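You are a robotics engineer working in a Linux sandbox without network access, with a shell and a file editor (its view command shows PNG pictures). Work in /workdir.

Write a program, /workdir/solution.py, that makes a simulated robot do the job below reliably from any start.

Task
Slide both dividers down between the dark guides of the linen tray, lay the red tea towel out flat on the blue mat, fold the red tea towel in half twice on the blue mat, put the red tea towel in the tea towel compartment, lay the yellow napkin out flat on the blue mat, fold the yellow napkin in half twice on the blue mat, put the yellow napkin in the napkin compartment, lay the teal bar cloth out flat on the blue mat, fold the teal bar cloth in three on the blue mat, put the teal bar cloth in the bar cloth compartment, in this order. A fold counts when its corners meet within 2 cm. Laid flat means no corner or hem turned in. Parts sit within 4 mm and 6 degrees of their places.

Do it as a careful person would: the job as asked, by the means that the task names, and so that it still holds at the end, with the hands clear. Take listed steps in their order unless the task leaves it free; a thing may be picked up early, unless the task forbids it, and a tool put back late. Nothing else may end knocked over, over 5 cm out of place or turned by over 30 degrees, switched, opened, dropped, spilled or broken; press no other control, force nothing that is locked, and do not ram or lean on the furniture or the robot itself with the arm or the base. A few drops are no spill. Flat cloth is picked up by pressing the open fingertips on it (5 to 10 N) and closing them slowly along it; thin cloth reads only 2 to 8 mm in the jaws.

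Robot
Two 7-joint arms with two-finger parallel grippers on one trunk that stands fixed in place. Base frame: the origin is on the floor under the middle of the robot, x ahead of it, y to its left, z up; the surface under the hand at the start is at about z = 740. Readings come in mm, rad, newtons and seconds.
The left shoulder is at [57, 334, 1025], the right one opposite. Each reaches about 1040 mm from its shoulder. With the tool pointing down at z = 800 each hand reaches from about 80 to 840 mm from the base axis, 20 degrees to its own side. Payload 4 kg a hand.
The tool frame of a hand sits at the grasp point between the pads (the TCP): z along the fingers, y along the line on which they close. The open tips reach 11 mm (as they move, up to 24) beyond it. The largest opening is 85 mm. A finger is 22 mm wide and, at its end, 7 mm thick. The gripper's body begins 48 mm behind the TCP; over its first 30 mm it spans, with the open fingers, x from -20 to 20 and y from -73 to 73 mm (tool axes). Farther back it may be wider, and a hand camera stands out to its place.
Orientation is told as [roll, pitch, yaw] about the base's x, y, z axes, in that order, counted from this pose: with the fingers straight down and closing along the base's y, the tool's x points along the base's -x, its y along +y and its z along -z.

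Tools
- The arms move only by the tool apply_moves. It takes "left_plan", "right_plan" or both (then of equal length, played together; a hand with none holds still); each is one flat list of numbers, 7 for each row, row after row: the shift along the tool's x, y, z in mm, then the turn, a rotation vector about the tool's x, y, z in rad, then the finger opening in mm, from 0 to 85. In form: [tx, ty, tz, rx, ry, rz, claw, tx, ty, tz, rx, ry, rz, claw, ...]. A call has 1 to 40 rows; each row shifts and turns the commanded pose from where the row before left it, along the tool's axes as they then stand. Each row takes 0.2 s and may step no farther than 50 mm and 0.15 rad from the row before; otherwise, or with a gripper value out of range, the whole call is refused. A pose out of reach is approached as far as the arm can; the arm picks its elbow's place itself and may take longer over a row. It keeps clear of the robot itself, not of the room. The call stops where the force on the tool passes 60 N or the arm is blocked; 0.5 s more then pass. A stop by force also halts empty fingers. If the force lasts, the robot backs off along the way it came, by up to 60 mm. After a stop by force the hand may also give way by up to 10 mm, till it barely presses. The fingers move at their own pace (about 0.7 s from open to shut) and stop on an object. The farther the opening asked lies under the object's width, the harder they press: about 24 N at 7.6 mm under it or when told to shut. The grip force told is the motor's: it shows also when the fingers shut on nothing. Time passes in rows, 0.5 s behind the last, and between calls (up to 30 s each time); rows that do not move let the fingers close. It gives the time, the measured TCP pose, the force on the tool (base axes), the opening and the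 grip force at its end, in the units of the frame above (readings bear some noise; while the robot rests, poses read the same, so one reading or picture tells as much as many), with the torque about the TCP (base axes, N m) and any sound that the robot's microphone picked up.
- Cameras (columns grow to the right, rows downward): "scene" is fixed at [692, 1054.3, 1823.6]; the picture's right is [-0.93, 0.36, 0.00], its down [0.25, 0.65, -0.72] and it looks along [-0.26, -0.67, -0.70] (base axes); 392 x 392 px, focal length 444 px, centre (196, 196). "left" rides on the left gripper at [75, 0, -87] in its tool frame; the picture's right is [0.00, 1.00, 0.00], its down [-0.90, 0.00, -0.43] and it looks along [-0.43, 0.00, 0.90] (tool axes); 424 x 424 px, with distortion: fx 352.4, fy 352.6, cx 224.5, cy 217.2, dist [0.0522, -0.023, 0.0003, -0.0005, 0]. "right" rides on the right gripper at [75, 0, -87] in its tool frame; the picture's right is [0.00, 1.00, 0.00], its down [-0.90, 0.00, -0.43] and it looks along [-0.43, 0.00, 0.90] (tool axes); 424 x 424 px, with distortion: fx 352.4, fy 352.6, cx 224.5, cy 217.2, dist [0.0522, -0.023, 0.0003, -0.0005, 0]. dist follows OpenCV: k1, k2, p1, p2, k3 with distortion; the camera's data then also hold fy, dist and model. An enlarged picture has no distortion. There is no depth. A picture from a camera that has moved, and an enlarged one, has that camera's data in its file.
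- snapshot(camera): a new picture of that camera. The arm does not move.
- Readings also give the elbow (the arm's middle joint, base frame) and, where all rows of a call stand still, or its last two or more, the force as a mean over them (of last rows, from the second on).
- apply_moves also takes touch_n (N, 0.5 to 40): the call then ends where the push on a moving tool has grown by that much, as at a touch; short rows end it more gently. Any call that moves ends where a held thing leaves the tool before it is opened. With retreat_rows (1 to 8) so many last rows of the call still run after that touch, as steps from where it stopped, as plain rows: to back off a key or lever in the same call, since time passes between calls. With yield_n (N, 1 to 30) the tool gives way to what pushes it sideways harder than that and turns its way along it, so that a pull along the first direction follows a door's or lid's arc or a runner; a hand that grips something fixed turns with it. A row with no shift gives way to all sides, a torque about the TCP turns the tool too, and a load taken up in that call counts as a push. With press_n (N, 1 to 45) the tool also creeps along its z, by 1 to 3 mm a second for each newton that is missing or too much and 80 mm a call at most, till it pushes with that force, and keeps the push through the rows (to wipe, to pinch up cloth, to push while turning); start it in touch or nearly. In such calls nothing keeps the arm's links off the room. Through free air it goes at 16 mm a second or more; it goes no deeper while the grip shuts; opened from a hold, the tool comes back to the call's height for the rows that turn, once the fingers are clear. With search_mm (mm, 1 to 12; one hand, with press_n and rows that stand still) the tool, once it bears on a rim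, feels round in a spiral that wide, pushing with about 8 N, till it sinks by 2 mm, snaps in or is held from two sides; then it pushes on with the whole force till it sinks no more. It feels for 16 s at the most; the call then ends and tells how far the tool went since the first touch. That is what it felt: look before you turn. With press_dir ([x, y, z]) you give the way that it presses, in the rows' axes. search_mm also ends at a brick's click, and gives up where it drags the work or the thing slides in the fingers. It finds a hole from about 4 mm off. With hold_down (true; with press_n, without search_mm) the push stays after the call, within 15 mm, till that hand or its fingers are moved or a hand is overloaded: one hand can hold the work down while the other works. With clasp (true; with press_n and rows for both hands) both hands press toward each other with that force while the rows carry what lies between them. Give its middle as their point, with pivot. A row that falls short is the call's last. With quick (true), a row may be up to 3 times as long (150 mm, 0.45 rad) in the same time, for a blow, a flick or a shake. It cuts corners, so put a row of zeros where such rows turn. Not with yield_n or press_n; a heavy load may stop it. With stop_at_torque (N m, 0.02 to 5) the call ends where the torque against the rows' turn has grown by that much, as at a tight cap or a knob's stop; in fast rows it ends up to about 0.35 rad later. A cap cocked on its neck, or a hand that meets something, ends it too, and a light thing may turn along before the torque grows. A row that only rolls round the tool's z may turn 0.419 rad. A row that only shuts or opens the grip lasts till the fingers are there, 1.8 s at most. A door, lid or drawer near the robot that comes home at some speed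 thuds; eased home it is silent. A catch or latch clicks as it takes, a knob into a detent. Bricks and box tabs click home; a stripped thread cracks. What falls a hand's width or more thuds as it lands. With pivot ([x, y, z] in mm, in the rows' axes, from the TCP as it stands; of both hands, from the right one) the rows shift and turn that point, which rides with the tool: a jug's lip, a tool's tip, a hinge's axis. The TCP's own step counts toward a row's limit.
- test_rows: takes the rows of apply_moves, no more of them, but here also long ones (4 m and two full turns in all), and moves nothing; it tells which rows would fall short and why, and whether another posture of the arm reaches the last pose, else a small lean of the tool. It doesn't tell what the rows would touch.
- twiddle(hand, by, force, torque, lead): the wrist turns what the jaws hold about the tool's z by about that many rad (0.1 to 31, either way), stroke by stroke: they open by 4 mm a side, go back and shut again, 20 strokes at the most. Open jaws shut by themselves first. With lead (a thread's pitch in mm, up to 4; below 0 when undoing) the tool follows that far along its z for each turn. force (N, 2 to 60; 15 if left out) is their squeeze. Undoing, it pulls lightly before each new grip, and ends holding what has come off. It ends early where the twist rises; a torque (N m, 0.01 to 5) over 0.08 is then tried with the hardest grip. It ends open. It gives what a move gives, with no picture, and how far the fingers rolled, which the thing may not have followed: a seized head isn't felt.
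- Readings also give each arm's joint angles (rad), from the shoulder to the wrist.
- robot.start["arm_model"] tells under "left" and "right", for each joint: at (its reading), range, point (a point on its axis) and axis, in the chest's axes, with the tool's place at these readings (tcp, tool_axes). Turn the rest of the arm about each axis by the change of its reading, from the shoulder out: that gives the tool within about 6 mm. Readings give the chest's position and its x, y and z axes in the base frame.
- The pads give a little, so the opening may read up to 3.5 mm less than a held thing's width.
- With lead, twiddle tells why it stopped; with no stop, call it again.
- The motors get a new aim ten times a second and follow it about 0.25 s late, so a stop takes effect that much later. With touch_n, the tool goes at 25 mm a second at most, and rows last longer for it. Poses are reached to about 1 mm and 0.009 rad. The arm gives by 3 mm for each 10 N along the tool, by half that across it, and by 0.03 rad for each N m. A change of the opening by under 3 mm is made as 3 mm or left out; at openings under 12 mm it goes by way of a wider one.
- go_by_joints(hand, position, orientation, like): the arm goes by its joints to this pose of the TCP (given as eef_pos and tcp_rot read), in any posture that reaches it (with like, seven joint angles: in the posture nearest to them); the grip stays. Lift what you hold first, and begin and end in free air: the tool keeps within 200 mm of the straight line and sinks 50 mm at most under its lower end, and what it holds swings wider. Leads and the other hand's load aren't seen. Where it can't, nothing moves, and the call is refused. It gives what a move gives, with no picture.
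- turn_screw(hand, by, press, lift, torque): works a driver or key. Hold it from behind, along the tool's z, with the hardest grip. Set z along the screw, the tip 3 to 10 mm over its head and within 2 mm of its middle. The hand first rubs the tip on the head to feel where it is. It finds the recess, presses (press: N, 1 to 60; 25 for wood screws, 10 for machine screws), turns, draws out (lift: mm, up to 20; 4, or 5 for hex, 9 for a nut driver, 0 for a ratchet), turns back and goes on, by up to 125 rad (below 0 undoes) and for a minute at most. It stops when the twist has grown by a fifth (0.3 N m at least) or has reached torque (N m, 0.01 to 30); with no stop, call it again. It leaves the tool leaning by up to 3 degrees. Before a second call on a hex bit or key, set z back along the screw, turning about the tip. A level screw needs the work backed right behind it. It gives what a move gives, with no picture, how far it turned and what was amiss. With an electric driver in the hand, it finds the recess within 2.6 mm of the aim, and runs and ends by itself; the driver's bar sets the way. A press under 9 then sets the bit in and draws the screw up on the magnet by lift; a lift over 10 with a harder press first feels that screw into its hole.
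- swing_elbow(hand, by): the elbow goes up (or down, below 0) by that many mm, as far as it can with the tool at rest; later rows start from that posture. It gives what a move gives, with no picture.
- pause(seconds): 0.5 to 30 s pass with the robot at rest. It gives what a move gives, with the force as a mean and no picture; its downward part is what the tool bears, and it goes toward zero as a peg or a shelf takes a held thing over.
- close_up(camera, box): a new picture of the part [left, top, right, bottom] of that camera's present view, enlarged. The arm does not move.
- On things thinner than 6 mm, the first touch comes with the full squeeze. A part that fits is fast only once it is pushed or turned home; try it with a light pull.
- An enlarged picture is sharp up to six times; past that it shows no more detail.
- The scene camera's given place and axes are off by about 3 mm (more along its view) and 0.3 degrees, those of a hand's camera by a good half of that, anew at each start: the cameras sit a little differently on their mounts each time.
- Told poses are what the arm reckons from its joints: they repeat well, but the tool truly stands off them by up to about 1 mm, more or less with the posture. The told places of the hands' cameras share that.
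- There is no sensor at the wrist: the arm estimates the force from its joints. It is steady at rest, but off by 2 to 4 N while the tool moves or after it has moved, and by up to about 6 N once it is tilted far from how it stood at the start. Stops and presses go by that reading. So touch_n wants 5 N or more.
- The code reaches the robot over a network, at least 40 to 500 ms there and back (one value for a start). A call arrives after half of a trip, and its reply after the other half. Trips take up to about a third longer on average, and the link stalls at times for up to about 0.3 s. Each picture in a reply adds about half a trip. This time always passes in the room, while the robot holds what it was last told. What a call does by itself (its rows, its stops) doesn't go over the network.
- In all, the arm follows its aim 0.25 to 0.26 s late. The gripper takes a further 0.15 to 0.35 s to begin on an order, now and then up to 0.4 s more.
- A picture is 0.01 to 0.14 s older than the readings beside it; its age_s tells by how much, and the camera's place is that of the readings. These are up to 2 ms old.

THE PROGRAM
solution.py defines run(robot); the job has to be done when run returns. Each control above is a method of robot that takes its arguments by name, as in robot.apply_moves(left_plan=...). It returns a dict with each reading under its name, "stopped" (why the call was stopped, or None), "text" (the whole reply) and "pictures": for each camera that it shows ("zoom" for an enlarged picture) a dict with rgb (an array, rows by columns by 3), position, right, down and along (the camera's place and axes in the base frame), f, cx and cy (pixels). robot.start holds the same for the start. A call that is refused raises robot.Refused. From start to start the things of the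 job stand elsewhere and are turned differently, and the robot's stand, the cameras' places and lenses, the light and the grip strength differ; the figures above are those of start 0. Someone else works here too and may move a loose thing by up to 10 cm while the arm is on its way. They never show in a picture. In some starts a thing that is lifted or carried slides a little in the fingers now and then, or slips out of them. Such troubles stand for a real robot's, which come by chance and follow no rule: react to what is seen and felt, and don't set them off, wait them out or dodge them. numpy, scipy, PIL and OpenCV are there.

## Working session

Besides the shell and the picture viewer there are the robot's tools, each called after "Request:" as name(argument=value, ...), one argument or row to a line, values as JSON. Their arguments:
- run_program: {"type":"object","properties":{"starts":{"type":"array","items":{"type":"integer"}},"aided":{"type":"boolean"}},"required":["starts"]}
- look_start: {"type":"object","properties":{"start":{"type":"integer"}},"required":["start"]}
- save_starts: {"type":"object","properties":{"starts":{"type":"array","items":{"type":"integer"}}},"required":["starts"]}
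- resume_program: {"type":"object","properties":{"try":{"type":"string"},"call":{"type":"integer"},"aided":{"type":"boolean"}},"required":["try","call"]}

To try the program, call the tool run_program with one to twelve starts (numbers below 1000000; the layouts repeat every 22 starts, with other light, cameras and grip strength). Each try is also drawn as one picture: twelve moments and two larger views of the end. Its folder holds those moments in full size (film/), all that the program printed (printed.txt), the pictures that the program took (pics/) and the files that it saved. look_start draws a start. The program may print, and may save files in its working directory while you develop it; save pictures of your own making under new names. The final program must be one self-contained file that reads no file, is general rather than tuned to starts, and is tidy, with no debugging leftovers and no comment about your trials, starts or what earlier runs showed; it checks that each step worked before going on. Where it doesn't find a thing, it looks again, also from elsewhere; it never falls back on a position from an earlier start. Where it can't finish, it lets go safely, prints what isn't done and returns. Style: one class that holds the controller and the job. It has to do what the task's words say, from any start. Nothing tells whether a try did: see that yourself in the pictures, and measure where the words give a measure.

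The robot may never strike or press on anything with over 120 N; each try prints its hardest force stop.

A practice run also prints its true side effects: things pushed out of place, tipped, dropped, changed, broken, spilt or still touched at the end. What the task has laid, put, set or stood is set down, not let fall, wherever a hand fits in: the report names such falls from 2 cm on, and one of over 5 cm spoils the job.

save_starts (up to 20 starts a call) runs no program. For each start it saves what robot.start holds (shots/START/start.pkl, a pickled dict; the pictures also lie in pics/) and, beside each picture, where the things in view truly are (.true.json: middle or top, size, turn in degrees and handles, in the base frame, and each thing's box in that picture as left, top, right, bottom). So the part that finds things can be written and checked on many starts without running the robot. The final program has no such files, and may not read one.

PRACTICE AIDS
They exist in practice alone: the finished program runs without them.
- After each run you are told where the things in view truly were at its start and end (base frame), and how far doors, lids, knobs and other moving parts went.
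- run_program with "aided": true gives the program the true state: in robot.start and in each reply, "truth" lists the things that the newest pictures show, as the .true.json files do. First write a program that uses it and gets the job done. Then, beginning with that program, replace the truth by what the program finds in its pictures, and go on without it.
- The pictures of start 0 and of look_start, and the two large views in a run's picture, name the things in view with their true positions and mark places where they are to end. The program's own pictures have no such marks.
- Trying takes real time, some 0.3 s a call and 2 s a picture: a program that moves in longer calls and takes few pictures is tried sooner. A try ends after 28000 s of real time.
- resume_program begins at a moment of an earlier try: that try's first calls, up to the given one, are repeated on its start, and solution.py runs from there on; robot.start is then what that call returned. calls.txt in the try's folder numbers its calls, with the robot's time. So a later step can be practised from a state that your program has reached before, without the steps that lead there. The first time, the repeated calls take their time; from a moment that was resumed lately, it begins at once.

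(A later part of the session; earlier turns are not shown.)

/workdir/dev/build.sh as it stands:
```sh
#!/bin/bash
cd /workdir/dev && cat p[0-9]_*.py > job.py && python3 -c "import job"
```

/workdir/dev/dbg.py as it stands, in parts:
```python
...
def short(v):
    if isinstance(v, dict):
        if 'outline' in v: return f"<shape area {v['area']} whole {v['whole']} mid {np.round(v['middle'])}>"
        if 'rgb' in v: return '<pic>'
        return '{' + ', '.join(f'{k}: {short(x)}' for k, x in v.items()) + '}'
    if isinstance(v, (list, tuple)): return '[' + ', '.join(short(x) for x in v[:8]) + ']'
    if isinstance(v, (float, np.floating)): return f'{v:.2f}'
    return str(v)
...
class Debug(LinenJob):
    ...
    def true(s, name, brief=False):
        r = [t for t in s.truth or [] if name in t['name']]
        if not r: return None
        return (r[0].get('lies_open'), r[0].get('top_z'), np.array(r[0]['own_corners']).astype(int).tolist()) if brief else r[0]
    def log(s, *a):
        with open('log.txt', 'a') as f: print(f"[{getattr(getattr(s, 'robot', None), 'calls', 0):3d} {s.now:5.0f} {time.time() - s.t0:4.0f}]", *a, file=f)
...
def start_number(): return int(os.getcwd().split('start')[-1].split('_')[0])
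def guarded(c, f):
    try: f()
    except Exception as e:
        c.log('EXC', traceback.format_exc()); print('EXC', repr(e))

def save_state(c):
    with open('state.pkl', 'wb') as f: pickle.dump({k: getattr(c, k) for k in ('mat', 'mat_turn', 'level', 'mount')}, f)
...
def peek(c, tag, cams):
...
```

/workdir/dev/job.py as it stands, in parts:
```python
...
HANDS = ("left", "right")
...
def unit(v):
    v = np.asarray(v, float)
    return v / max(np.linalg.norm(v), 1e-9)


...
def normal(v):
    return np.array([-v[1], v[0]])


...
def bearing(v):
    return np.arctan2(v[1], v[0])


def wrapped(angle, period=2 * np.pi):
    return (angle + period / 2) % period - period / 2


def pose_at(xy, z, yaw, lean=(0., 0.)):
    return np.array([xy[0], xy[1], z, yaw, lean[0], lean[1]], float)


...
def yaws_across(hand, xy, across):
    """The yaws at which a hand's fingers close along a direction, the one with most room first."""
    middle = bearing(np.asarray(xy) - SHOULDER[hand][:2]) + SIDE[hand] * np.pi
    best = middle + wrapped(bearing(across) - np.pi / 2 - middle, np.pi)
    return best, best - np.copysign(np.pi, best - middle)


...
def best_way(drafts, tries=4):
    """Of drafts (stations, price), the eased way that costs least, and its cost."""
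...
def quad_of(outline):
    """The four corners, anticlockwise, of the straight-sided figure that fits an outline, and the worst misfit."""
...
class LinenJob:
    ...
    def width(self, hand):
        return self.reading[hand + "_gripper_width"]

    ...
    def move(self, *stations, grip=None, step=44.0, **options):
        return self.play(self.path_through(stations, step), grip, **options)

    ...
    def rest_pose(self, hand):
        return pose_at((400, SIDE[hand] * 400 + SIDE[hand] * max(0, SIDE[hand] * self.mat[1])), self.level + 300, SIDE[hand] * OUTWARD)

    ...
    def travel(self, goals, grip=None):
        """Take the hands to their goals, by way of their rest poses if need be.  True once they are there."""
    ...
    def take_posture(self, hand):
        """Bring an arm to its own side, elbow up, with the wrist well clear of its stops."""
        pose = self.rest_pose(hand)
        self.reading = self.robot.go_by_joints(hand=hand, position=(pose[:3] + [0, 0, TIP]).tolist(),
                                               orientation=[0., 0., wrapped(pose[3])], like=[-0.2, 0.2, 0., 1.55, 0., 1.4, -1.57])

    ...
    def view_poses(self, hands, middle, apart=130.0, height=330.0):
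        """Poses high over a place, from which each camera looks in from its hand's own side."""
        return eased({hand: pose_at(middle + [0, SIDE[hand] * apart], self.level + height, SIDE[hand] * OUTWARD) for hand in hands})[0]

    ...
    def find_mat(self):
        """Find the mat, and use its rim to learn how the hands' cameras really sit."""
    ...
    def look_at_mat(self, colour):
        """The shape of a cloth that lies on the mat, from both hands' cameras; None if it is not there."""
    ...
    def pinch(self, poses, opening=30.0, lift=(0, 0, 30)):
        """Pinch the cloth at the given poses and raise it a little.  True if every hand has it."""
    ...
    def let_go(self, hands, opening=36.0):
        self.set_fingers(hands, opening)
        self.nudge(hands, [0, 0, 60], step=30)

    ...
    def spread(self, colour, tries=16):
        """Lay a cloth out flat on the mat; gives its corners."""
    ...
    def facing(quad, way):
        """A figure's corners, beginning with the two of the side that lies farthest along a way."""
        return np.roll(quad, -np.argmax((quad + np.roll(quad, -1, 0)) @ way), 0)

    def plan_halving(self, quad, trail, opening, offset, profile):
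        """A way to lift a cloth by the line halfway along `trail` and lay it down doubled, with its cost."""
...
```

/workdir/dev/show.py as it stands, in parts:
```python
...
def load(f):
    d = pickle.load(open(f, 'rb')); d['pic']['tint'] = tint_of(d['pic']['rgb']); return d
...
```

```bash
cd /workdir; cat runs/016_start7/solution.py; grep -E "RES" runs/016_start7/log.txt | cut -c1-200; echo; sed -n 1,40p runs/018_start7/solution.py | tail -22; grep RES runs/018_start7/log.txt | cut -c1-200; cat dev/show.py; cat dev/rows.py
```

```text
import sys; sys.path.insert(0, '/workdir/dev')
from dbg import *
def run(robot):
    n = start_number(); c = Debug(robot); load_state(c, f'008_start{n}')
    colour = 'yellow'
    def look(tag):
        s = c.look_at_mat(colour); T = c.true(colour); c.log('RES', tag, T['own_corners'], T['top_z']); return quad_of(s['outline'])[0]
    def halve(q, axis, opening, peeks):
        k = np.argmin((q + np.roll(q, -1, 0)) @ axis); q = np.roll(q, -k, 0)
        mids = np.array([q[0] + q[3], q[1] + q[2]]) / 2; u = unit(mids[1] - mids[0]); spots = mids + [13 * u, -13 * u]
        depth = np.linalg.norm(q[0] - q[3]) / 2
        way, cost = c.plan_lay(spots, axis, depth + 10, np.linalg.norm(spots[0] - spots[1]) - 1, [(-axis, spots.mean(0) - axis * depth / 2, 0)], 0.4)
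        c.log('cost', cost, short(way[0]), short(way[-1]))
        def pk(tag):
            if peeks: peek(c, tag, HANDS)
            else: c.robot.snapshot(camera='left')
            c.log('PK', tag, c.true(colour, True), c.width('left'), c.width('right'))
        c.pinch(way[0], opening); pk('lift'); c.move(*way[2:6]); pk('top'); c.move(*way[5:], step=30); pk('end'); c.let_go(HANDS, 24); pk('up')
    def go():
        q = look('start'); halve(q, np.array([0, 1.]), 50, 0); q = look('1'); halve(q, np.array([1., 0]), 66, 1); q = look('2')
    guarded(c, go)
[  3   170    2] RES start [[359.0, 139.0, 743.0], [365.0, -137.0, 743.0], [627.0, -136.0, 748.0], [623.0, 133.0, 743.0]] 755.0
[ 18   195   53] RES 1 [[352.0, 40.0, 747.0], [351.0, 35.0, 746.0], [622.0, 44.0, 745.0], [620.0, 40.0, 751.0]] 757.0
[ 37   218  134] RES 2 [[493.0, 48.0, 756.0], [508.0, 42.0, 743.0], [521.0, 42.0, 743.0], [522.0, 38.0, 749.0]] 761.0

        s = c.look_at_mat(colour); T = c.true(colour); c.log('RES', tag, T['own_corners'], T['top_z']); return quad_of(s['outline'])[0]
    def T():
        c.robot.snapshot(camera='left'); return np.array(c.true(colour)['own_corners'])
    def go():
        q = look('start'); axis = np.array([1., 0])
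        k = np.argmin((q + np.roll(q, -1, 0)) @ axis); q = np.roll(q, -k, 0)
        mids = np.array([q[0] + q[3], q[1] + q[2]]) / 2; u = unit(mids[1] - mids[0]); spots = mids + [13 * u, -13 * u] + 5 * axis
        depth = np.linalg.norm(q[0] - q[3]) / 2
        way, cost = c.plan_lay(spots, axis, depth + 10, np.linalg.norm(spots[0] - spots[1]) - 1, [(-axis, spots.mean(0) - axis * depth / 2, 0)], 0.4)
        c.pinch(way[0], 66); c.move(*way[2:6]); top = way[5]; hang = depth - 30
        def at(x, z, tilt=0): return {h: np.array([x, p[1], c.level + z, p[3], -tilt, p[5]]) for h, p in top.items()}
        for name, keys in (('45', [(0, 10, 0), (1.0 * hang + 10, -hang + 10, .4)]),
                           ('shallow', [(0, 12, 0), (110, -25, 0), (110 + hang - 25, -hang + 10, .4)]),
                           ('30', [(0, 12, 0), (1.9 * hang, -hang + 10, .4)]),
                           ('shallow tilt', [(0, 12, .8), (110, -25, .8), (110 + hang - 25, -hang + 14, .8)]),
                           ('deep then drag', [(0, 10, 0), (45, -30, 0), (120, -30, 0), (120 + hang - 30, -hang + 10, .4)]),
                           ('45', [(0, 10, 0), (1.0 * hang + 10, -hang + 10, .4)])):
            c.move(at(590, hang + 40, keys[0][2])); h = T()
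            c.move(*[at(590 - x, hang + z, t) for x, z, t in keys], step=30); e = T()
            c.log('RES', name, 'hang len', c.level + hang + 40 - h[:, 2], 'x', h[:, 0], 'landed', e[:, 0] - e[3, 0], 'z', e[:, 2] - 742, 'y', e[:, 1] - e[3, 1], 'reach', e[3, 0] - 590 + keys[-1][0])
            c.move(at(e[3, 0], hang + 30))
    guarded(c, go)
[  3   196    3] RES start [[352.0, 40.0, 747.0], [351.0, 35.0, 746.0], [622.0, 44.0, 745.0], [620.0, 40.0, 751.0]] 757.0
[ 12   223  105] RES 45 hang len [103.99 107.99 109.99 101.99] x [580. 577. 589. 595.] landed [-17. -15.   9.   0.] z [14.  1.  9. 14.] y [31. 20.  3.  0.] reach 95.98883987025138
[ 17   230  140] RES shallow hang len [107.99 104.99 110.99 101.99] x [587. 586. 602. 606.] landed [-20. -10.   7.   0.] z [15.  2. 20. 24.] y [37. 24.  4.  0.] reach 97.98883987025138
[ 22   236  177] RES 30 hang len [102.99 104.99 109.99 102.99] x [583. 581. 596. 600.] landed [-17.  -6.   7.   0.] z [15.  3. 23. 25.] y [33. 23.  4.  0.] reach 97.17879575347763
[ 27   250  245] RES shallow tilt hang len [105.99 107.99 107.99  97.99] x [598. 596. 608. 610.] landed [-12.   9.  10.   0.] z [ 7.  1.  9. 11.] y [40. 19.  2.  0.] reach 98.98883987025138
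[ 32   260  295] RES deep then drag hang len [103.99 110.99 112.99 104.99] x [586. 580. 590. 594.] landed [-20.   5.   6.   0.] z [4. 1. 8. 9.] y [43. 17.  4.  0.] reach 101.98883987025138
[ 37   268  335] RES 45 hang len [101.99 109.99 111.99 103.99] x [598. 591. 599. 603.] landed [-19.   0.   6.   0.] z [4. 1. 6. 7.] y [38. 17.  5.  0.] reach 101.98883987025138
import sys, glob, pickle, os
sys.path.insert(0, '/workdir/dev')
import numpy as np, cv2
import job
from job import *
def load(f):
    d = pickle.load(open(f, 'rb')); d['pic']['tint'] = tint_of(d['pic']['rgb']); return d
def top(pic, middle, half=220, z=744., step=1.0):
    P = grid(middle, half, step)
    u = project(pic, np.dstack([P, np.full(P.shape[:2], z)])).astype(np.float32) - .5
    im = cv2.remap(pic['rgb'], u, None, cv2.INTER_LINEAR)
    im = np.clip(im * 1.35, 0, 255).astype(np.uint8)
    return im, lambda p: (int(round((p[1] - P[0, 0, 1]) / step)), int(round((p[0] - P[0, 0, 0]) / step)))
def shot(d, n): return load(glob.glob(f'{d}/shot{n:03d}_*.pkl')[0])
def look(f, half=220, step=1.25, label=True):
    L = pickle.load(open(f, 'rb')); d = os.path.dirname(f); sh = L['shape']
    im, px = top(shot(d, L['shots'][0])['pic'], sh['middle'], half, step=step)
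    for p in sh['outline'][::5]: cv2.circle(im, px(p), 0, (255, 255, 255))
    for c in sh['corners']:
        cv2.circle(im, px(c['tip']), 2, (0, 255, 0), -1); x, y = px(c['tip'] - 26 * c['inward'])
        h = c.get('height')
        if label: cv2.putText(im, f"{np.degrees(c['angle']):.0f} h{'-' if h is None else int(h)}", (x - 20, y + 3), 0, .36, (0, 255, 0))
    if L['truth']:
        for j, p in enumerate(L['truth']['own_corners']):
            cv2.circle(im, px(p), 5, (255, 0, 255), 1); cv2.putText(im, str(j), (px(p)[0] + 5, px(p)[1]), 0, .36, (255, 120, 255))
    cv2.putText(im, f"{os.path.basename(d)} {os.path.basename(f)[4:7]} {L['truth'] and L['truth']['lies_open']}", (3, 12), 0, .4, (255, 255, 0))
    return im
def tile(ims, cols, out='/workdir/dev/v.png'):
    ims = list(ims); ims += [ims[0] * 0] * (-len(ims) % cols)
    cv2.imwrite(out, np.vstack([np.hstack(ims[k:k + cols]) for k in range(0, len(ims), cols)])[..., ::-1])
if __name__ == '__main__':
    tile([look(f, step=float(sys.argv[2])) for f in sys.argv[3:]], int(sys.argv[1]))
import sys; sys.path.insert(0,'/workdir/dev')
from show import *
ims=[]
for r in sys.argv[3:]:
    for f in sorted(glob.glob(f'/workdir/runs/{r}/look*.pkl')): ims.append(look(f, half=int(175*float(sys.argv[2])), step=float(sys.argv[2]), label=False))
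tile(ims,int(sys.argv[1]))
```

```bash
cd /workdir; python3 -c "
import json
for t in json.load(open('shots/3/pics/000_scene.true.json')) if isinstance(json.load(open('shots/3/pics/000_scene.true.json')),list) else json.load(open('shots/3/pics/000_scene.true.json'))['things']:
    print(str(t)[:420])
" 2>&1 | head -30; ls shots/3 shots/3/pics
```

```text
{'name': 'bamboo divider', 'centre': [692.0, -176.0, 766.0], 'size': [277.0, 6.0, 40.0], 'yaw': -81.0, 'tilt': 0, 'foot_top_z': [746.0, 786.0], 'box': [271, 166, 302, 237]}
{'name': 'bamboo divider', 'centre': [742.0, -168.0, 766.0], 'size': [277.0, 6.0, 40.0], 'yaw': -81.0, 'tilt': 0, 'foot_top_z': [746.0, 786.0], 'box': [290, 170, 318, 244]}
{'name': 'red tea towel', 'centre': [682.0, 337.0, 759.0], 'corners': [[547.0, 354.0, 741.0], [687.0, 223.0, 741.0], [808.0, 345.0, 741.0], [697.0, 436.0, 754.0]], 'top_z': 796.0, 'own_corners': [[765.0, 388.0, 741.0], [808.0, 345.0, 741.0], [750.0, 287.0, 741.0], [547.0, 354.0, 741.0]], 'lies_open': 0.26, 'box': [307, 102, 376, 138]}
{'name': 'blue mat', 'top': [440.0, -90.0, 742.0], 'size': [480.0, 360.0], 'yaw': -90.0}
{'name': 'tea towel compartment', 'top': [676.0, -510.0, 748.0], 'size': [280.0, 175.0], 'yaw': -90.0}
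{'name': 'yellow napkin', 'centre': [405.0, 322.0, 756.0], 'corners': [[301.0, 317.0, 744.0], [509.0, 236.0, 741.0], [519.0, 342.0, 747.0], [401.0, 430.0, 742.0]], 'top_z': 792.0, 'own_corners': [[330.0, 390.0, 741.0], [383.0, 275.0, 743.0], [509.0, 236.0, 741.0], [401.0, 430.0, 742.0]], 'lies_open': 0.36, 'box': [250, 87, 302, 120]}
{'name': 'napkin compartment', 'top': [495.0, -510.0, 748.0], 'size': [280.0, 175.0], 'yaw': -90.0}
{'name': 'teal bar cloth', 'centre': [761.0, 68.0, 761.0], 'corners': [[681.0, 166.0, 743.0], [759.0, -16.0, 745.0], [813.0, 11.0, 746.0], [710.0, 172.0, 750.0]], 'top_z': 792.0, 'own_corners': [[820.0, 80.0, 750.0], [759.0, -16.0, 745.0], [827.0, 65.0, 754.0], [681.0, 166.0, 743.0]], 'lies_open': 0.25, 'box': [323, 141, 359, 185]}
{'name': 'bar cloth compartment', 'top': [344.0, -510.0, 748.0], 'size': [280.0, 115.0], 'yaw': -90.0}
{'name': 'divider rest', 'centre': [717.0, -172.0, 750.0], 'size': [180.0, 100.0, 20.0], 'yaw': -81.0, 'tilt': 0, 'foot_top_z': [740.0, 760.0], 'box': [269, 180, 320, 235]}
{'name': 'bamboo linen tray', 'centre': [525.0, -510.0, 764.0], 'size': [296.0, 493.0, 48.0], 'yaw': -90.0, 'tilt': 0, 'foot_top_z': [740.0, 788.0], 'box': [59, 175, 287, 359]}
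shots/3:
pics
start.pkl

shots/3/pics:
000_left.json
000_left.png
000_left.true.json
000_right.json
000_right.png
000_right.true.json
000_scene.json
000_scene.png
000_scene.true.json
```

```bash
cd /workdir; cat > solution.py <<'E'
import sys; sys.path.insert(0, '/workdir/dev')
from dbg import *
def run(robot):
    n = start_number(); c = Debug(robot)
    colour = ('red', 'yellow')[n % 2]; v = (n // 2) % 6
    c.INSET = (15, 35)[v % 2]
    def rect(t):
        return cv2.boxPoints((tuple(t['centre'][:2]), tuple(t['size'][:2]), t['yaw']))
    def res(tag):
        T = c.true(colour); P = np.array(T['own_corners'])
        d = np.linalg.norm(P[:, None] - P[None], axis=2)
        c.log('RES', tag, P.astype(int).tolist(), 'top', T['top_z'], 'pairs', np.sort(d + 999 * np.eye(4), 1)[:, 0].round() if tag == '1' else d.max().round())
    def look(tag):
        s = c.look_at_mat(colour); res(tag); return quad_of(s['outline'])[0]
    def pk(tag, cams=('right',)): peek(c, tag, cams); c.log('PK', tag, c.true(colour, True), c.width('left'), c.width('right'))
    plain = lambda hang: [(hang + 45, hang + 35, 0), (hang / 2 + 25, hang / 2 + 15, 0.2), (0, 10, 0.4)]
    deep = lambda hang: [(hang + 70, hang + 35, 0), (hang + 70, hang + 10, 0), (hang + 25, hang - 30, .3), (hang - 35, hang - 30, .5), (0, 14, .7)]
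    def halve(q, ways, opening, offset, profile):
        way, cost = min((c.plan_halving(q, t, opening, offset, profile) for t in ways), key=lambda o: o[1])
        c.log('cost', cost, short(way[0]), short(way[-1]))
        c.pinch(way[0], opening); c.log('RES w', c.width('left'), c.width('right'))
        c.move(*way[2:6]); c.move(*way[5:], step=30); c.let_go(HANDS, 24)
    def halve1(q, t, opening, offset):
        h = 'right'; q = c.facing(q, t)
        t = unit(q[0] + q[1] - q[2] - q[3]); D = np.linalg.norm(q[0] + q[1] - q[2] - q[3]) / 4; hang = D - opening / 2 + 4
        spot = q.mean(0) - offset * t; yaw = yaws_across(h, spot, t)[0]
        c.travel({'left': c.rest_pose('left')})
        c.pinch({h: pose_at(spot, c.level, yaw)}, opening); c.log('RES w', c.width(h))
        end = c.mat + t * 70
        P = lambda back, z, tilt=0: {h: pose_at(end - t * back, c.level + z, yaw, tilt * t)}
        c.move({h: pose_at(spot, c.level + 60, yaw)}, P(hang + 70, hang + 35))
        c.move(*[P(*k) for k in deep(hang)[1:]], step=30)
        c.let_go([h], 24)
    def carry(q, spine, opening, goal, over):
        h = 'right'; q = c.facing(q, spine)
        inward = normal(unit(q[1] - q[0])); D = np.linalg.norm(q[3] + q[2] - q[0] - q[1]) / 2
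        spot = (q[0] + q[1]) / 2 + (opening / 2 - 3) * inward; hang = D - opening + 12; floor = 748
        drafts = []
        for yaw, t, more in itertools.product(yaws_across(h, spot, inward), (np.array([1., 0]),), (0, 2 * np.pi, -2 * np.pi)):
            yaw2 = yaw + wrapped(bearing(-t) - bearing(inward)) + more
            wall = goal - t * 87; end = wall + t * (hang + 24)
            st = [(pose_at(spot, c.level, yaw), 20), (pose_at(spot, c.level + 30, yaw), 20), (pose_at(spot + inward * hang * 0.6, c.level + hang + 90, yaw), 1)]
            if over: keys = [(-35, hang + 85), (-35, hang + 10), (45, 75), (hang + 24, 35), (hang + 24, 8)]
            else: keys = [(35, hang + 85), (30, hang + 15), (70, hang - 25), (hang + 24, 35), (hang + 24, 8)]
            st += [(pose_at(wall + t * a, floor + z, yaw2), 1 if z > 50 else 4) for a, z in keys]
            drafts.append(([({h: p}, r) for p, r in st], 0.05 * abs(yaw2 - yaw)))
        way, cost = best_way(drafts); c.log('cost', cost, short(way[0]), short(way[-1]))
        c.travel({'left': c.rest_pose('left')})
        c.pinch(way[0], opening); c.log('RES w', c.width(h))
        c.move(*way[2:4]); pk('hang'); c.move(*way[4:], step=25); pk('end')
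        c.let_go([h], 30)
        c.travel(c.view_poses([h], goal, 30, 200), 85); pk('view'); res('put')
    def go():
        T = {t['name']: t for t in robot.start['truth']}
        c.obstacles = [rect(T[k]) for k in ('divider rest', 'bamboo linen tray') if k in T] + [rect(t) for t in robot.start['truth'] if t['name'] == 'bamboo divider']
        for h in HANDS: c.take_posture(h)
        c.find_mat(); save_state(c)
        q = c.spread(colour); res('flat')
        X, Y = np.array([1., 0]), np.array([0, 1.])
        halve(q, (Y, -Y), 56, 0, plain); q = look('1')
        if v // 2 == 2: halve1(q, -X, 72, 0)
        else: halve(q, (-X,), 70, 2, (plain, deep)[v // 2])
        q = look('2')
        goal = c.mat + [85 + (151, -30)[n % 2], -420]
        carry(q, -X, 48, goal, v % 2 == (v // 2) % 2)
    guarded(c, go)
E
dev/build.sh && python3 -c "import solution"
```

```text
(no output)
```

Request:
run_program(
  starts=[0,1,2,3,4,5,6,7,8,9,10,11],
  aided=true,
)

```text
start 0: the program ran to its end; ended at 250 s after 112 calls; force stops 0; side effects: none; picture: runs/022_start0/film.png
truly, at the start (base frame, mm): bamboo divider middle [712.0, -68.0, 766.0], turned -89.0 degrees; bamboo divider middle [762.0, -68.0, 766.0], turned -89.0 degrees; red tea towel middle [656.0, 425.0, 757.0], its own corners [[727.0, 494.0, 741.0], [773.0, 451.0, 748.0], [735.0, 358.0, 741.0], [574.0, 442.0, 745.0]], 23% lying open; blue mat top [440.0, 10.0, 742.0], turned -90.0 degrees; tea towel compartment top [676.0, -410.0, 748.0], turned -90.0 degrees; yellow napkin middle [392.0, 437.0, 756.0], its own corners [[359.0, 529.0, 741.0], [352.0, 403.0, 742.0], [441.0, 320.0, 741.0], [436.0, 550.0, 741.0]], 37% lying open; napkin compartment top [495.0, -410.0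, 748.0], turned -90.0 degrees; teal bar cloth middle [699.0, 153.0, 764.0], its own corners [[766.0, 145.0, 744.0], [678.0, 99.0, 745.0], [760.0, 135.0, 763.0], [671.0, 265.0, 743.0]], 26% lying open; bar cloth compartment top [344.0, -410.0, 748.0], turned -90.0 degrees; bamboo linen tray middle [525.0, -410.0, 764.0], turned -90.0 degrees; divider rest middle [737.0, -68.0, 750.0], turned -89.0 degrees
truly, at the end (base frame, mm): bamboo divider middle [712.0, -68.0, 766.0], turned -89.0 degrees; bamboo divider middle [762.0, -68.0, 766.0], turned -89.0 degrees; red tea towel middle [676.0, -412.0, 764.0], its own corners [[634.0, -341.0, 749.0], [616.0, -343.0, 759.0], [623.0, -310.0, 749.0], [637.0, -352.0, 749.0]], 19% lying open; blue mat top [440.0, 10.0, 742.0], turned -90.0 degrees; tea towel compartment top [676.0, -410.0, 748.0], turned -90.0 degrees; yellow napkin middle [392.0, 437.0, 756.0], its own corners [[359.0, 529.0, 741.0], [352.0, 403.0, 742.0], [441.0, 320.0, 741.0], [436.0, 550.0, 741.0]], 37% lying open; napkin compartment top [495.0, -410.0, 748.0], turned -90.0 degrees; teal bar cloth middle [699.0, 153.0, 764.0], its own corners [[766.0, 145.0, 744.0], [678.0, 99.0, 745.0], [760.0, 135.0, 763.0], [671.0, 265.0, 743.0]], 26% lying open; bar cloth compartment top [344.0, -410.0, 748.0], turned -90.0 degrees; bamboo linen tray middle [525.0, -410.0, 764.0], turned -90.0 degrees; divider rest middle [737.0, -68.0, 750.0], turned -89.0 degrees

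start 1: the program ran to its end; ended at 282 s after 110 calls; force stops 0; side effects: none; picture: runs/022_start1/film.png
truly, at the start (base frame, mm): bamboo divider middle [743.0, -114.0, 766.0], turned -101.0 degrees; bamboo divider middle [792.0, -124.0, 766.0], turned -101.0 degrees; red tea towel middle [656.0, 362.0, 758.0], its own corners [[732.0, 419.0, 741.0], [763.0, 350.0, 741.0], [724.0, 280.0, 741.0], [620.0, 453.0, 742.0]], 23% lying open; blue mat top [490.0, -40.0, 742.0], turned -90.0 degrees; tea towel compartment top [726.0, -460.0, 748.0], turned -90.0 degrees; yellow napkin middle [430.0, 330.0, 755.0], its own corners [[402.0, 426.0, 741.0], [385.0, 292.0, 743.0], [434.0, 267.0, 758.0], [477.0, 432.0, 741.0]], 33% lying open; napkin compartment top [545.0, -460.0, 748.0], turned -90.0 degrees; teal bar cloth middle [764.0, 107.0, 762.0], its own corners [[835.0, 109.0, 744.0], [753.0, 18.0, 746.0], [820.0, 66.0, 760.0], [694.0, 223.0, 746.0]], 27% lying open; bar cloth compartment top [394.0, -460.0, 748.0], turned -90.0 degrees; divider rest middle [768.0, -119.0, 750.0], turned -101.0 degrees; bamboo linen tray middle [575.0, -460.0, 764.0], turned -90.0 degrees
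truly, at the end (base frame, mm): bamboo divider middle [743.0, -114.0, 766.0], turned -101.0 degrees; bamboo divider middle [792.0, -124.0, 766.0], turned -101.0 degrees; red tea towel middle [656.0, 362.0, 758.0], its own corners [[732.0, 419.0, 741.0], [763.0, 350.0, 741.0], [724.0, 280.0, 741.0], [620.0, 453.0, 742.0]], 23% lying open; blue mat top [490.0, -40.0, 742.0], turned -90.0 degrees; tea towel compartment top [726.0, -460.0, 748.0], turned -90.0 degrees; yellow napkin middle [611.0, -464.0, 752.0], its own corners [[741.0, -399.0, 759.0], [739.0, -407.0, 757.0], [492.0, -414.0, 760.0], [477.0, -403.0, 753.0]], 48% lying open; napkin compartment top [545.0, -460.0, 748.0], turned -90.0 degrees; teal bar cloth middle [764.0, 107.0, 762.0], its own corners [[835.0, 109.0, 744.0], [753.0, 18.0, 746.0], [820.0, 66.0, 760.0], [694.0, 223.0, 746.0]], 27% lying open; bar cloth compartment top [394.0, -460.0, 748.0], turned -90.0 degrees; bamboo linen tray middle [575.0, -460.0, 764.0], turned -90.0 degrees

start 2: the program ran to its end; ended at 656 s after 237 calls; force stops 0; side effects: none; picture: runs/022_start2/film.png
truly, at the start (base frame, mm): bamboo divider middle [711.0, -56.0, 766.0], turned -65.0 degrees; bamboo divider middle [757.0, -36.0, 766.0], turned -65.0 degrees; red tea towel middle [654.0, 419.0, 755.0], its own corners [[726.0, 487.0, 741.0], [770.0, 435.0, 741.0], [736.0, 329.0, 741.0], [550.0, 465.0, 743.0]], 25% lying open; blue mat top [440.0, 10.0, 742.0], turned -90.0 degrees; tea towel compartment top [676.0, -410.0, 748.0], turned -90.0 degrees; yellow napkin middle [379.0, 402.0, 758.0], its own corners [[377.0, 485.0, 741.0], [338.0, 364.0, 742.0], [397.0, 299.0, 754.0], [420.0, 491.0, 741.0]], 28% lying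 open; napkin compartment top [495.0, -410.0, 748.0], turned -90.0 degrees; teal bar cloth middle [728.0, 152.0, 765.0], its own corners [[793.0, 160.0, 744.0], [719.0, 97.0, 745.0], [790.0, 155.0, 766.0], [673.0, 250.0, 743.0]], 24% lying open; bar cloth compartment top [344.0, -410.0, 748.0], turned -90.0 degrees; bamboo linen tray middle [525.0, -410.0, 764.0], turned -90.0 degrees; divider rest middle [734.0, -46.0, 750.0], turned -65.0 degrees
truly, at the end (base frame, mm): bamboo divider middle [711.0, -56.0, 766.0], turned -65.0 degrees; bamboo divider middle [757.0, -36.0, 766.0], turned -65.0 degrees; red tea towel middle [392.0, 40.0, 757.0], its own corners [[534.0, 63.0, 744.0], [426.0, -117.0, 746.0], [318.0, -50.0, 751.0], [344.0, 128.0, 743.0]], 34% lying open; blue mat top [440.0, 10.0, 742.0], turned -90.0 degrees; tea towel compartment top [676.0, -410.0, 748.0], turned -90.0 degrees; yellow napkin middle [379.0, 402.0, 758.0], its own corners [[377.0, 485.0, 741.0], [338.0, 364.0, 742.0], [397.0, 299.0, 754.0], [420.0, 491.0, 741.0]], 28% lying open; napkin compartment top [495.0, -410.0, 748.0], turned -90.0 degrees; teal bar cloth middle [728.0, 152.0, 765.0], its own corners [[793.0, 160.0, 744.0], [719.0, 97.0, 745.0], [790.0, 155.0, 766.0], [673.0, 250.0, 743.0]], 24% lying open; bar cloth compartment top [344.0, -410.0, 748.0], turned -90.0 degrees; divider rest middle [734.0, -46.0, 750.0], turned -65.0 degrees
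EXC Stuck('the red tea towel does not lie flat')

start 3: the program ran to its end; ended at 570 s after 218 calls; force stops 0; side effects: none; picture: runs/022_start3/film.png
truly, at the start (base frame, mm): bamboo divider middle [692.0, -176.0, 766.0], turned -81.0 degrees; bamboo divider middle [742.0, -168.0, 766.0], turned -81.0 degrees; red tea towel middle [682.0, 337.0, 759.0], its own corners [[765.0, 388.0, 741.0], [808.0, 345.0, 741.0], [750.0, 287.0, 741.0], [547.0, 354.0, 741.0]], 26% lying open; blue mat top [440.0, -90.0, 742.0], turned -90.0 degrees; tea towel compartment top [676.0, -510.0, 748.0], turned -90.0 degrees; yellow napkin middle [405.0, 322.0, 756.0], its own corners [[330.0, 390.0, 741.0], [383.0, 275.0, 743.0], [509.0, 236.0, 741.0], [401.0, 430.0, 742.0]], 36% lying open; napkin compartment top [495.0, -510.0, 748.0], turned -90.0 degrees; teal bar cloth middle [761.0, 68.0, 761.0], its own corners [[820.0, 80.0, 750.0], [759.0, -16.0, 745.0], [827.0, 65.0, 754.0], [681.0, 166.0, 743.0]], 25% lying open; bar cloth compartment top [344.0, -510.0, 748.0], turned -90.0 degrees; divider rest middle [717.0, -172.0, 750.0], turned -81.0 degrees; bamboo linen tray middle [525.0, -510.0, 764.0], turned -90.0 degrees
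truly, at the end (base frame, mm): bamboo divider middle [692.0, -176.0, 766.0], turned -81.0 degrees; bamboo divider middle [742.0, -168.0, 766.0], turned -81.0 degrees; red tea towel middle [682.0, 337.0, 759.0], its own corners [[765.0, 388.0, 741.0], [808.0, 345.0, 741.0], [750.0, 287.0, 741.0], [547.0, 354.0, 741.0]], 26% lying open; blue mat top [440.0, -90.0, 742.0], turned -90.0 degrees; tea towel compartment top [676.0, -510.0, 748.0], turned -90.0 degrees; yellow napkin middle [500.0, -520.0, 758.0], its own corners [[428.0, -447.0, 755.0], [425.0, -502.0, 752.0], [424.0, -476.0, 749.0], [513.0, -470.0, 749.0]], 26% lying open; napkin compartment top [495.0, -510.0, 748.0], turned -90.0 degrees; teal bar cloth middle [761.0, 68.0, 761.0], its own corners [[820.0, 80.0, 750.0], [759.0, -16.0, 745.0], [827.0, 65.0, 754.0], [681.0, 166.0, 743.0]], 25% lying open; bar cloth compartment top [344.0, -510.0, 748.0], turned -90.0 degrees; bamboo linen tray middle [525.0, -510.0, 764.0], turned -90.0 degrees

start 4: the program ran to its end; ended at 436 s after 153 calls; force stops 0; side effects: none; picture: runs/022_start4/film.png
truly, at the start (base frame, mm): bamboo divider middle [699.0, -155.0, 766.0], turned -109.0 degrees; bamboo divider middle [747.0, -171.0, 766.0], turned -109.0 degrees; red tea towel middle [635.0, 327.0, 758.0], its own corners [[724.0, 353.0, 741.0], [736.0, 281.0, 741.0], [690.0, 246.0, 743.0], [520.0, 373.0, 741.0]], 23% lying open; blue mat top [440.0, -90.0, 742.0], turned -90.0 degrees; tea towel compartment top [676.0, -510.0, 748.0], turned -90.0 degrees; yellow napkin middle [360.0, 354.0, 754.0], its own corners [[301.0, 429.0, 741.0], [333.0, 314.0, 742.0], [389.0, 319.0, 777.0], [365.0, 485.0, 741.0]], 38% lying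 open; napkin compartment top [495.0, -510.0, 748.0], turned -90.0 degrees; teal bar cloth middle [730.0, 55.0, 764.0], its own corners [[795.0, 49.0, 744.0], [712.0, 0.0, 745.0], [790.0, 42.0, 764.0], [703.0, 166.0, 744.0]], 25% lying open; bar cloth compartment top [344.0, -510.0, 748.0], turned -90.0 degrees; bamboo linen tray middle [525.0, -510.0, 764.0], turned -90.0 degrees; divider rest middle [723.0, -163.0, 750.0], turned -109.0 degrees
truly, at the end (base frame, mm): bamboo divider middle [699.0, -155.0, 766.0], turned -109.0 degrees; bamboo divider middle [747.0, -171.0, 766.0], turned -109.0 degrees; red tea towel middle [396.0, 2.0, 747.0], its own corners [[462.0, 103.0, 755.0], [467.0, 95.0, 743.0], [445.0, 107.0, 744.0], [459.0, 102.0, 761.0]], 27% lying open; blue mat top [440.0, -90.0, 742.0], turned -90.0 degrees; tea towel compartment top [676.0, -510.0, 748.0], turned -90.0 degrees; napkin compartment top [495.0, -510.0, 748.0], turned -90.0 degrees; teal bar cloth middle [730.0, 55.0, 764.0], its own corners [[795.0, 49.0, 744.0], [712.0, 0.0, 745.0], [790.0, 42.0, 764.0], [703.0, 166.0, 744.0]], 25% lying open; bar cloth compartment top [344.0, -510.0, 748.0], turned -90.0 degrees; bamboo linen tray middle [525.0, -510.0, 764.0], turned -90.0 degrees; divider rest middle [723.0, -163.0, 750.0], turned -109.0 degrees

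start 5: the program ran to its end; ended at 611 s after 255 calls; force stops 0; side effects: none; picture: runs/022_start5/film.png
truly, at the start (base frame, mm): bamboo divider middle [714.0, -142.0, 766.0], turned -99.0 degrees; bamboo divider middle [763.0, -150.0, 766.0], turned -99.0 degrees; red tea towel middle [634.0, 351.0, 758.0], its own corners [[725.0, 367.0, 741.0], [753.0, 306.0, 741.0], [673.0, 256.0, 741.0], [524.0, 395.0, 741.0]], 24% lying open; blue mat top [440.0, -90.0, 742.0], turned -90.0 degrees; tea towel compartment top [676.0, -510.0, 748.0], turned -90.0 degrees; yellow napkin middle [363.0, 344.0, 756.0], its own corners [[308.0, 414.0, 741.0], [327.0, 292.0, 743.0], [379.0, 293.0, 763.0], [418.0, 431.0, 741.0]], 30% lying open; napkin compartment top [495.0, -510.0, 748.0], turned -90.0 degrees; teal bar cloth middle [735.0, 51.0, 767.0], its own corners [[800.0, 75.0, 743.0], [723.0, 1.0, 744.0], [797.0, 62.0, 783.0], [684.0, 157.0, 743.0]], 27% lying open; bar cloth compartment top [344.0, -510.0, 748.0], turned -90.0 degrees; bamboo linen tray middle [525.0, -510.0, 764.0], turned -90.0 degrees; divider rest middle [739.0, -146.0, 750.0], turned -99.0 degrees
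truly, at the end (base frame, mm): bamboo divider middle [714.0, -142.0, 766.0], turned -99.0 degrees; bamboo divider middle [763.0, -150.0, 766.0], turned -99.0 degrees; red tea towel middle [634.0, 351.0, 758.0], its own corners [[725.0, 367.0, 741.0], [753.0, 306.0, 741.0], [673.0, 256.0, 741.0], [524.0, 395.0, 741.0]], 24% lying open; blue mat top [440.0, -90.0, 742.0], turned -90.0 degrees; tea towel compartment top [676.0, -510.0, 748.0], turned -90.0 degrees; yellow napkin middle [538.0, -529.0, 758.0], its own corners [[477.0, -484.0, 756.0], [503.0, -466.0, 758.0], [468.0, -470.0, 757.0], [430.0, -561.0, 755.0]], 28% lying open; napkin compartment top [495.0, -510.0, 748.0], turned -90.0 degrees; teal bar cloth middle [735.0, 51.0, 767.0], its own corners [[800.0, 75.0, 743.0], [723.0, 1.0, 744.0], [797.0, 62.0, 783.0], [684.0, 157.0, 743.0]], 27% lying open; bar cloth compartment top [344.0, -510.0, 748.0], turned -90.0 degrees; bamboo linen tray middle [525.0, -510.0, 764.0], turned -90.0 degrees

start 6: the program ran to its end; ended at 244 s after 100 calls; force stops 0; side effects: none; picture: runs/022_start6/film.png
truly, at the start (base frame, mm): bamboo divider middle [695.0, 100.0, 766.0], turned -96.0 degrees; bamboo divider middle [745.0, 95.0, 766.0], turned -96.0 degrees; red tea towel middle [673.0, 631.0, 757.0], its own corners [[758.0, 675.0, 741.0], [796.0, 627.0, 741.0], [730.0, 548.0, 741.0], [534.0, 645.0, 741.0]], 26% lying open; blue mat top [440.0, 210.0, 742.0], turned -90.0 degrees; tea towel compartment top [676.0, -210.0, 748.0], turned -90.0 degrees; yellow napkin middle [354.0, 641.0, 756.0], its own corners [[327.0, 733.0, 741.0], [307.0, 609.0, 742.0], [457.0, 544.0, 741.0], [392.0, 754.0, 743.0]], 37% lying open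; napkin compartment top [495.0, -210.0, 748.0], turned -90.0 degrees; teal bar cloth middle [753.0, 364.0, 764.0], its own corners [[821.0, 357.0, 744.0], [735.0, 313.0, 745.0], [816.0, 349.0, 772.0], [729.0, 476.0, 743.0]], 26% lying open; bar cloth compartment top [344.0, -210.0, 748.0], turned -90.0 degrees; bamboo linen tray middle [525.0, -210.0, 764.0], turned -90.0 degrees
truly, at the end (base frame, mm): bamboo divider middle [695.0, 100.0, 766.0], turned -96.0 degrees; bamboo divider middle [745.0, 95.0, 766.0], turned -96.0 degrees; red tea towel middle [674.0, -215.0, 760.0], its own corners [[611.0, -126.0, 753.0], [637.0, -121.0, 749.0], [653.0, -128.0, 749.0], [623.0, -125.0, 763.0]], 21% lying open; blue mat top [440.0, 210.0, 742.0], turned -90.0 degrees; tea towel compartment top [676.0, -210.0, 748.0], turned -90.0 degrees; yellow napkin middle [354.0, 641.0, 756.0], its own corners [[327.0, 733.0, 741.0], [307.0, 609.0, 742.0], [457.0, 544.0, 741.0], [392.0, 754.0, 743.0]], 37% lying open; napkin compartment top [495.0, -210.0, 748.0], turned -90.0 degrees; teal bar cloth middle [753.0, 364.0, 764.0], its own corners [[821.0, 357.0, 744.0], [735.0, 313.0, 745.0], [816.0, 349.0, 772.0], [729.0, 476.0, 743.0]], 26% lying open; bar cloth compartment top [344.0, -210.0, 748.0], turned -90.0 degrees; bamboo linen tray middle [525.0, -210.0, 764.0], turned -90.0 degrees; divider rest middle [720.0, 98.0, 750.0], turned -96.0 degrees

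start 7: the program ran to its end; ended at 285 s after 122 calls; force stops 0; side effects: none; picture: runs/022_start7/film.png
truly, at the start (base frame, mm): bamboo divider middle [719.0, -91.0, 766.0], turned -89.0 degrees; bamboo divider middle [769.0, -90.0, 766.0], turned -89.0 degrees; red tea towel middle [657.0, 391.0, 756.0], its own corners [[744.0, 446.0, 741.0], [776.0, 400.0, 747.0], [711.0, 297.0, 741.0], [520.0, 414.0, 741.0]], 26% lying open; blue mat top [490.0, -40.0, 742.0], turned -90.0 degrees; tea towel compartment top [726.0, -460.0, 748.0], turned -90.0 degrees; yellow napkin middle [386.0, 358.0, 754.0], its own corners [[361.0, 448.0, 741.0], [349.0, 323.0, 742.0], [443.0, 237.0, 741.0], [426.0, 473.0, 741.0]], 37% lying open; napkin compartment top [545.0, -460.0, 748.0], turned -90.0 degrees; teal bar cloth middle [806.0, 103.0, 762.0], its own corners [[868.0, 118.0, 743.0], [797.0, 29.0, 744.0], [870.0, 92.0, 747.0], [753.0, 225.0, 744.0]], 26% lying open; bar cloth compartment top [394.0, -460.0, 748.0], turned -90.0 degrees; bamboo linen tray middle [575.0, -460.0, 764.0], turned -90.0 degrees; divider rest middle [744.0, -90.0, 750.0], turned -89.0 degrees
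truly, at the end (base frame, mm): bamboo divider middle [719.0, -91.0, 766.0], turned -89.0 degrees; bamboo divider middle [769.0, -90.0, 766.0], turned -89.0 degrees; red tea towel middle [657.0, 391.0, 756.0], its own corners [[744.0, 446.0, 741.0], [776.0, 400.0, 747.0], [712.0, 299.0, 741.0], [517.0, 408.0, 743.0]], 26% lying open; blue mat top [490.0, -40.0, 742.0], turned -90.0 degrees; tea towel compartment top [726.0, -460.0, 748.0], turned -90.0 degrees; yellow napkin middle [624.0, -467.0, 756.0], its own corners [[569.0, -426.0, 749.0], [735.0, -404.0, 754.0], [756.0, -395.0, 749.0], [490.0, -420.0, 750.0]], 42% lying open; napkin compartment top [545.0, -460.0, 748.0], turned -90.0 degrees; teal bar cloth middle [806.0, 103.0, 762.0], its own corners [[868.0, 118.0, 743.0], [797.0, 29.0, 744.0], [870.0, 92.0, 747.0], [753.0, 225.0, 744.0]], 26% lying open; bar cloth compartment top [394.0, -460.0, 748.0], turned -90.0 degrees; bamboo linen tray middle [575.0, -460.0, 764.0], turned -90.0 degrees

start 8: the program ran to its end; ended at 200 s after 86 calls; force stops 0; side effects: none; picture: runs/022_start8/film.png
truly, at the start (base frame, mm): bamboo divider middle [677.0, -122.0, 766.0], turned -85.0 degrees; bamboo divider middle [727.0, -117.0, 766.0], turned -85.0 degrees; red tea towel middle [688.0, 349.0, 758.0], its own corners [[763.0, 408.0, 741.0], [805.0, 365.0, 745.0], [734.0, 302.0, 754.0], [554.0, 365.0, 741.0]], 25% lying open; blue mat top [440.0, -40.0, 742.0], turned -90.0 degrees; tea towel compartment top [676.0, -460.0, 748.0], turned -90.0 degrees; yellow napkin middle [404.0, 351.0, 757.0], its own corners [[381.0, 439.0, 741.0], [351.0, 309.0, 742.0], [431.0, 243.0, 742.0], [447.0, 455.0, 742.0]], 33% lying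 open; napkin compartment top [495.0, -460.0, 748.0], turned -90.0 degrees; teal bar cloth middle [732.0, 127.0, 763.0], its own corners [[790.0, 148.0, 743.0], [723.0, 70.0, 743.0], [797.0, 123.0, 754.0], [692.0, 239.0, 746.0]], 26% lying open; bar cloth compartment top [344.0, -460.0, 748.0], turned -90.0 degrees; bamboo linen tray middle [525.0, -460.0, 764.0], turned -90.0 degrees
truly, at the end (base frame, mm): bamboo divider middle [677.0, -122.0, 766.0], turned -85.0 degrees; bamboo divider middle [727.0, -117.0, 766.0], turned -85.0 degrees; red tea towel middle [679.0, -468.0, 762.0], its own corners [[596.0, -504.0, 751.0], [597.0, -508.0, 761.0], [589.0, -480.0, 760.0], [607.0, -480.0, 758.0]], 18% lying open; blue mat top [440.0, -40.0, 742.0], turned -90.0 degrees; tea towel compartment top [676.0, -460.0, 748.0], turned -90.0 degrees; yellow napkin middle [404.0, 351.0, 757.0], its own corners [[381.0, 439.0, 741.0], [351.0, 309.0, 742.0], [430.0, 243.0, 741.0], [446.0, 455.0, 742.0]], 33% lying open; napkin compartment top [495.0, -460.0, 748.0], turned -90.0 degrees; teal bar cloth middle [732.0, 127.0, 763.0], its own corners [[790.0, 148.0, 743.0], [723.0, 70.0, 743.0], [797.0, 123.0, 754.0], [692.0, 239.0, 746.0]], 26% lying open; bar cloth compartment top [344.0, -460.0, 748.0], turned -90.0 degrees; bamboo linen tray middle [525.0, -460.0, 764.0], turned -90.0 degrees; divider rest middle [702.0, -120.0, 750.0], turned -85.0 degrees

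start 9: the program ran to its end; ended at 527 s after 221 calls; force stops 0; side effects: none; picture: runs/022_start9/film.png
truly, at the start (base frame, mm): bamboo divider middle [666.0, -57.0, 766.0], turned -90.0 degrees; bamboo divider middle [716.0, -57.0, 766.0], turned -90.0 degrees; red tea towel middle [699.0, 417.0, 757.0], its own corners [[768.0, 482.0, 741.0], [818.0, 433.0, 756.0], [770.0, 337.0, 741.0], [578.0, 388.0, 747.0]], 23% lying open; blue mat top [440.0, 10.0, 742.0], turned -90.0 degrees; tea towel compartment top [676.0, -410.0, 748.0], turned -90.0 degrees; yellow napkin middle [418.0, 394.0, 755.0], its own corners [[353.0, 459.0, 741.0], [391.0, 345.0, 742.0], [505.0, 291.0, 741.0], [457.0, 522.0, 741.0]], 38% lying open; napkin compartment top [495.0, -410.0, 748.0], turned -90.0 degrees; teal bar cloth middle [738.0, 157.0, 761.0], its own corners [[797.0, 169.0, 753.0], [738.0, 80.0, 747.0], [804.0, 144.0, 747.0], [667.0, 253.0, 744.0]], 26% lying open; bar cloth compartment top [344.0, -410.0, 748.0], turned -90.0 degrees; divider rest middle [691.0, -57.0, 750.0], turned -90.0 degrees; bamboo linen tray middle [525.0, -410.0, 764.0], turned -90.0 degrees
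truly, at the end (base frame, mm): bamboo divider middle [666.0, -57.0, 766.0], turned -90.0 degrees; bamboo divider middle [716.0, -57.0, 766.0], turned -90.0 degrees; red tea towel middle [699.0, 417.0, 757.0], its own corners [[768.0, 482.0, 741.0], [818.0, 433.0, 756.0], [770.0, 337.0, 741.0], [578.0, 388.0, 747.0]], 23% lying open; blue mat top [440.0, 10.0, 742.0], turned -90.0 degrees; tea towel compartment top [676.0, -410.0, 748.0], turned -90.0 degrees; yellow napkin middle [500.0, -416.0, 753.0], its own corners [[435.0, -483.0, 754.0], [461.0, -485.0, 752.0], [462.0, -499.0, 753.0], [445.0, -477.0, 757.0]], 27% lying open; napkin compartment top [495.0, -410.0, 748.0], turned -90.0 degrees; teal bar cloth middle [738.0, 157.0, 761.0], its own corners [[797.0, 169.0, 753.0], [738.0, 80.0, 747.0], [804.0, 144.0, 747.0], [667.0, 253.0, 744.0]], 26% lying open; bar cloth compartment top [344.0, -410.0, 748.0], turned -90.0 degrees; bamboo linen tray middle [525.0, -410.0, 764.0], turned -90.0 degrees

start 10: the program ran to its end; ended at 487 s after 189 calls; force stops 0; side effects: none; picture: runs/022_start10/film.png
truly, at the start (base frame, mm): bamboo divider middle [738.0, -247.0, 766.0], turned -92.0 degrees; bamboo divider middle [788.0, -248.0, 766.0], turned -92.0 degrees; red tea towel middle [638.0, 249.0, 757.0], its own corners [[732.0, 296.0, 741.0], [762.0, 239.0, 745.0], [671.0, 126.0, 741.0], [484.0, 271.0, 745.0]], 26% lying open; blue mat top [490.0, -140.0, 742.0], turned -90.0 degrees; tea towel compartment top [726.0, -560.0, 748.0], turned -90.0 degrees; yellow napkin middle [391.0, 241.0, 755.0], its own corners [[360.0, 334.0, 741.0], [354.0, 203.0, 741.0], [439.0, 118.0, 741.0], [437.0, 353.0, 741.0]], 36% lying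 open; napkin compartment top [545.0, -560.0, 748.0], turned -90.0 degrees; teal bar cloth middle [782.0, 27.0, 763.0], its own corners [[840.0, 48.0, 743.0], [773.0, -30.0, 743.0], [847.0, 23.0, 754.0], [742.0, 139.0, 746.0]], 26% lying open; bar cloth compartment top [394.0, -560.0, 748.0], turned -90.0 degrees; divider rest middle [763.0, -247.0, 750.0], turned -92.0 degrees; bamboo linen tray middle [575.0, -560.0, 764.0], turned -90.0 degrees
truly, at the end (base frame, mm): bamboo divider middle [738.0, -247.0, 766.0], turned -92.0 degrees; bamboo divider middle [788.0, -248.0, 766.0], turned -92.0 degrees; red tea towel middle [743.0, -558.0, 761.0], its own corners [[748.0, -565.0, 749.0], [683.0, -656.0, 749.0], [695.0, -672.0, 749.0], [682.0, -631.0, 749.0]], 22% lying open; blue mat top [490.0, -140.0, 742.0], turned -90.0 degrees; tea towel compartment top [726.0, -560.0, 748.0], turned -90.0 degrees; yellow napkin middle [391.0, 241.0, 755.0], its own corners [[360.0, 334.0, 741.0], [354.0, 203.0, 741.0], [439.0, 118.0, 741.0], [437.0, 353.0, 741.0]], 36% lying open; napkin compartment top [545.0, -560.0, 748.0], turned -90.0 degrees; teal bar cloth middle [782.0, 27.0, 763.0], its own corners [[840.0, 48.0, 743.0], [773.0, -30.0, 743.0], [847.0, 23.0, 754.0], [742.0, 139.0, 746.0]], 26% lying open; bar cloth compartment top [394.0, -560.0, 748.0], turned -90.0 degrees; bamboo linen tray middle [575.0, -560.0, 764.0], turned -90.0 degrees; divider rest middle [763.0, -247.0, 750.0], turned -92.0 degrees

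start 11: the program ran to its end; ended at 526 s after 212 calls; force stops 0; side effects: none; picture: runs/022_start11/film.png
truly, at the start (base frame, mm): bamboo divider middle [675.0, -34.0, 766.0], turned -95.0 degrees; bamboo divider middle [725.0, -39.0, 766.0], turned -95.0 degrees; red tea towel middle [659.0, 399.0, 756.0], its own corners [[733.0, 463.0, 741.0], [771.0, 413.0, 741.0], [734.0, 328.0, 744.0], [523.0, 409.0, 741.0]], 25% lying open; blue mat top [440.0, 10.0, 742.0], turned -90.0 degrees; tea towel compartment top [676.0, -410.0, 748.0], turned -90.0 degrees; yellow napkin middle [340.0, 385.0, 756.0], its own corners [[298.0, 452.0, 741.0], [294.0, 324.0, 743.0], [390.0, 268.0, 744.0], [398.0, 448.0, 741.0]], 34% lying open; napkin compartment top [495.0, -410.0, 748.0], turned -90.0 degrees; teal bar cloth middle [730.0, 153.0, 767.0], its own corners [[789.0, 167.0, 744.0], [705.0, 96.0, 744.0], [777.0, 131.0, 778.0], [678.0, 249.0, 743.0]], 25% lying open; bar cloth compartment top [344.0, -410.0, 748.0], turned -90.0 degrees; divider rest middle [700.0, -37.0, 750.0], turned -95.0 degrees; bamboo linen tray middle [525.0, -410.0, 764.0], turned -90.0 degrees
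truly, at the end (base frame, mm): bamboo divider middle [675.0, -34.0, 766.0], turned -95.0 degrees; bamboo divider middle [725.0, -39.0, 766.0], turned -95.0 degrees; red tea towel middle [659.0, 399.0, 756.0], its own corners [[733.0, 463.0, 741.0], [771.0, 413.0, 741.0], [734.0, 328.0, 744.0], [523.0, 409.0, 741.0]], 25% lying open; blue mat top [440.0, 10.0, 742.0], turned -90.0 degrees; tea towel compartment top [676.0, -410.0, 748.0], turned -90.0 degrees; yellow napkin middle [511.0, -405.0, 758.0], its own corners [[448.0, -465.0, 751.0], [465.0, -467.0, 749.0], [436.0, -457.0, 749.0], [449.0, -464.0, 749.0]], 23% lying open; napkin compartment top [495.0, -410.0, 748.0], turned -90.0 degrees; teal bar cloth middle [730.0, 153.0, 767.0], its own corners [[789.0, 167.0, 744.0], [705.0, 96.0, 744.0], [777.0, 131.0, 778.0], [678.0, 249.0, 743.0]], 25% lying open; bar cloth compartment top [344.0, -410.0, 748.0], turned -90.0 degrees; bamboo linen tray middle [525.0, -410.0, 764.0], turned -90.0 degrees
```

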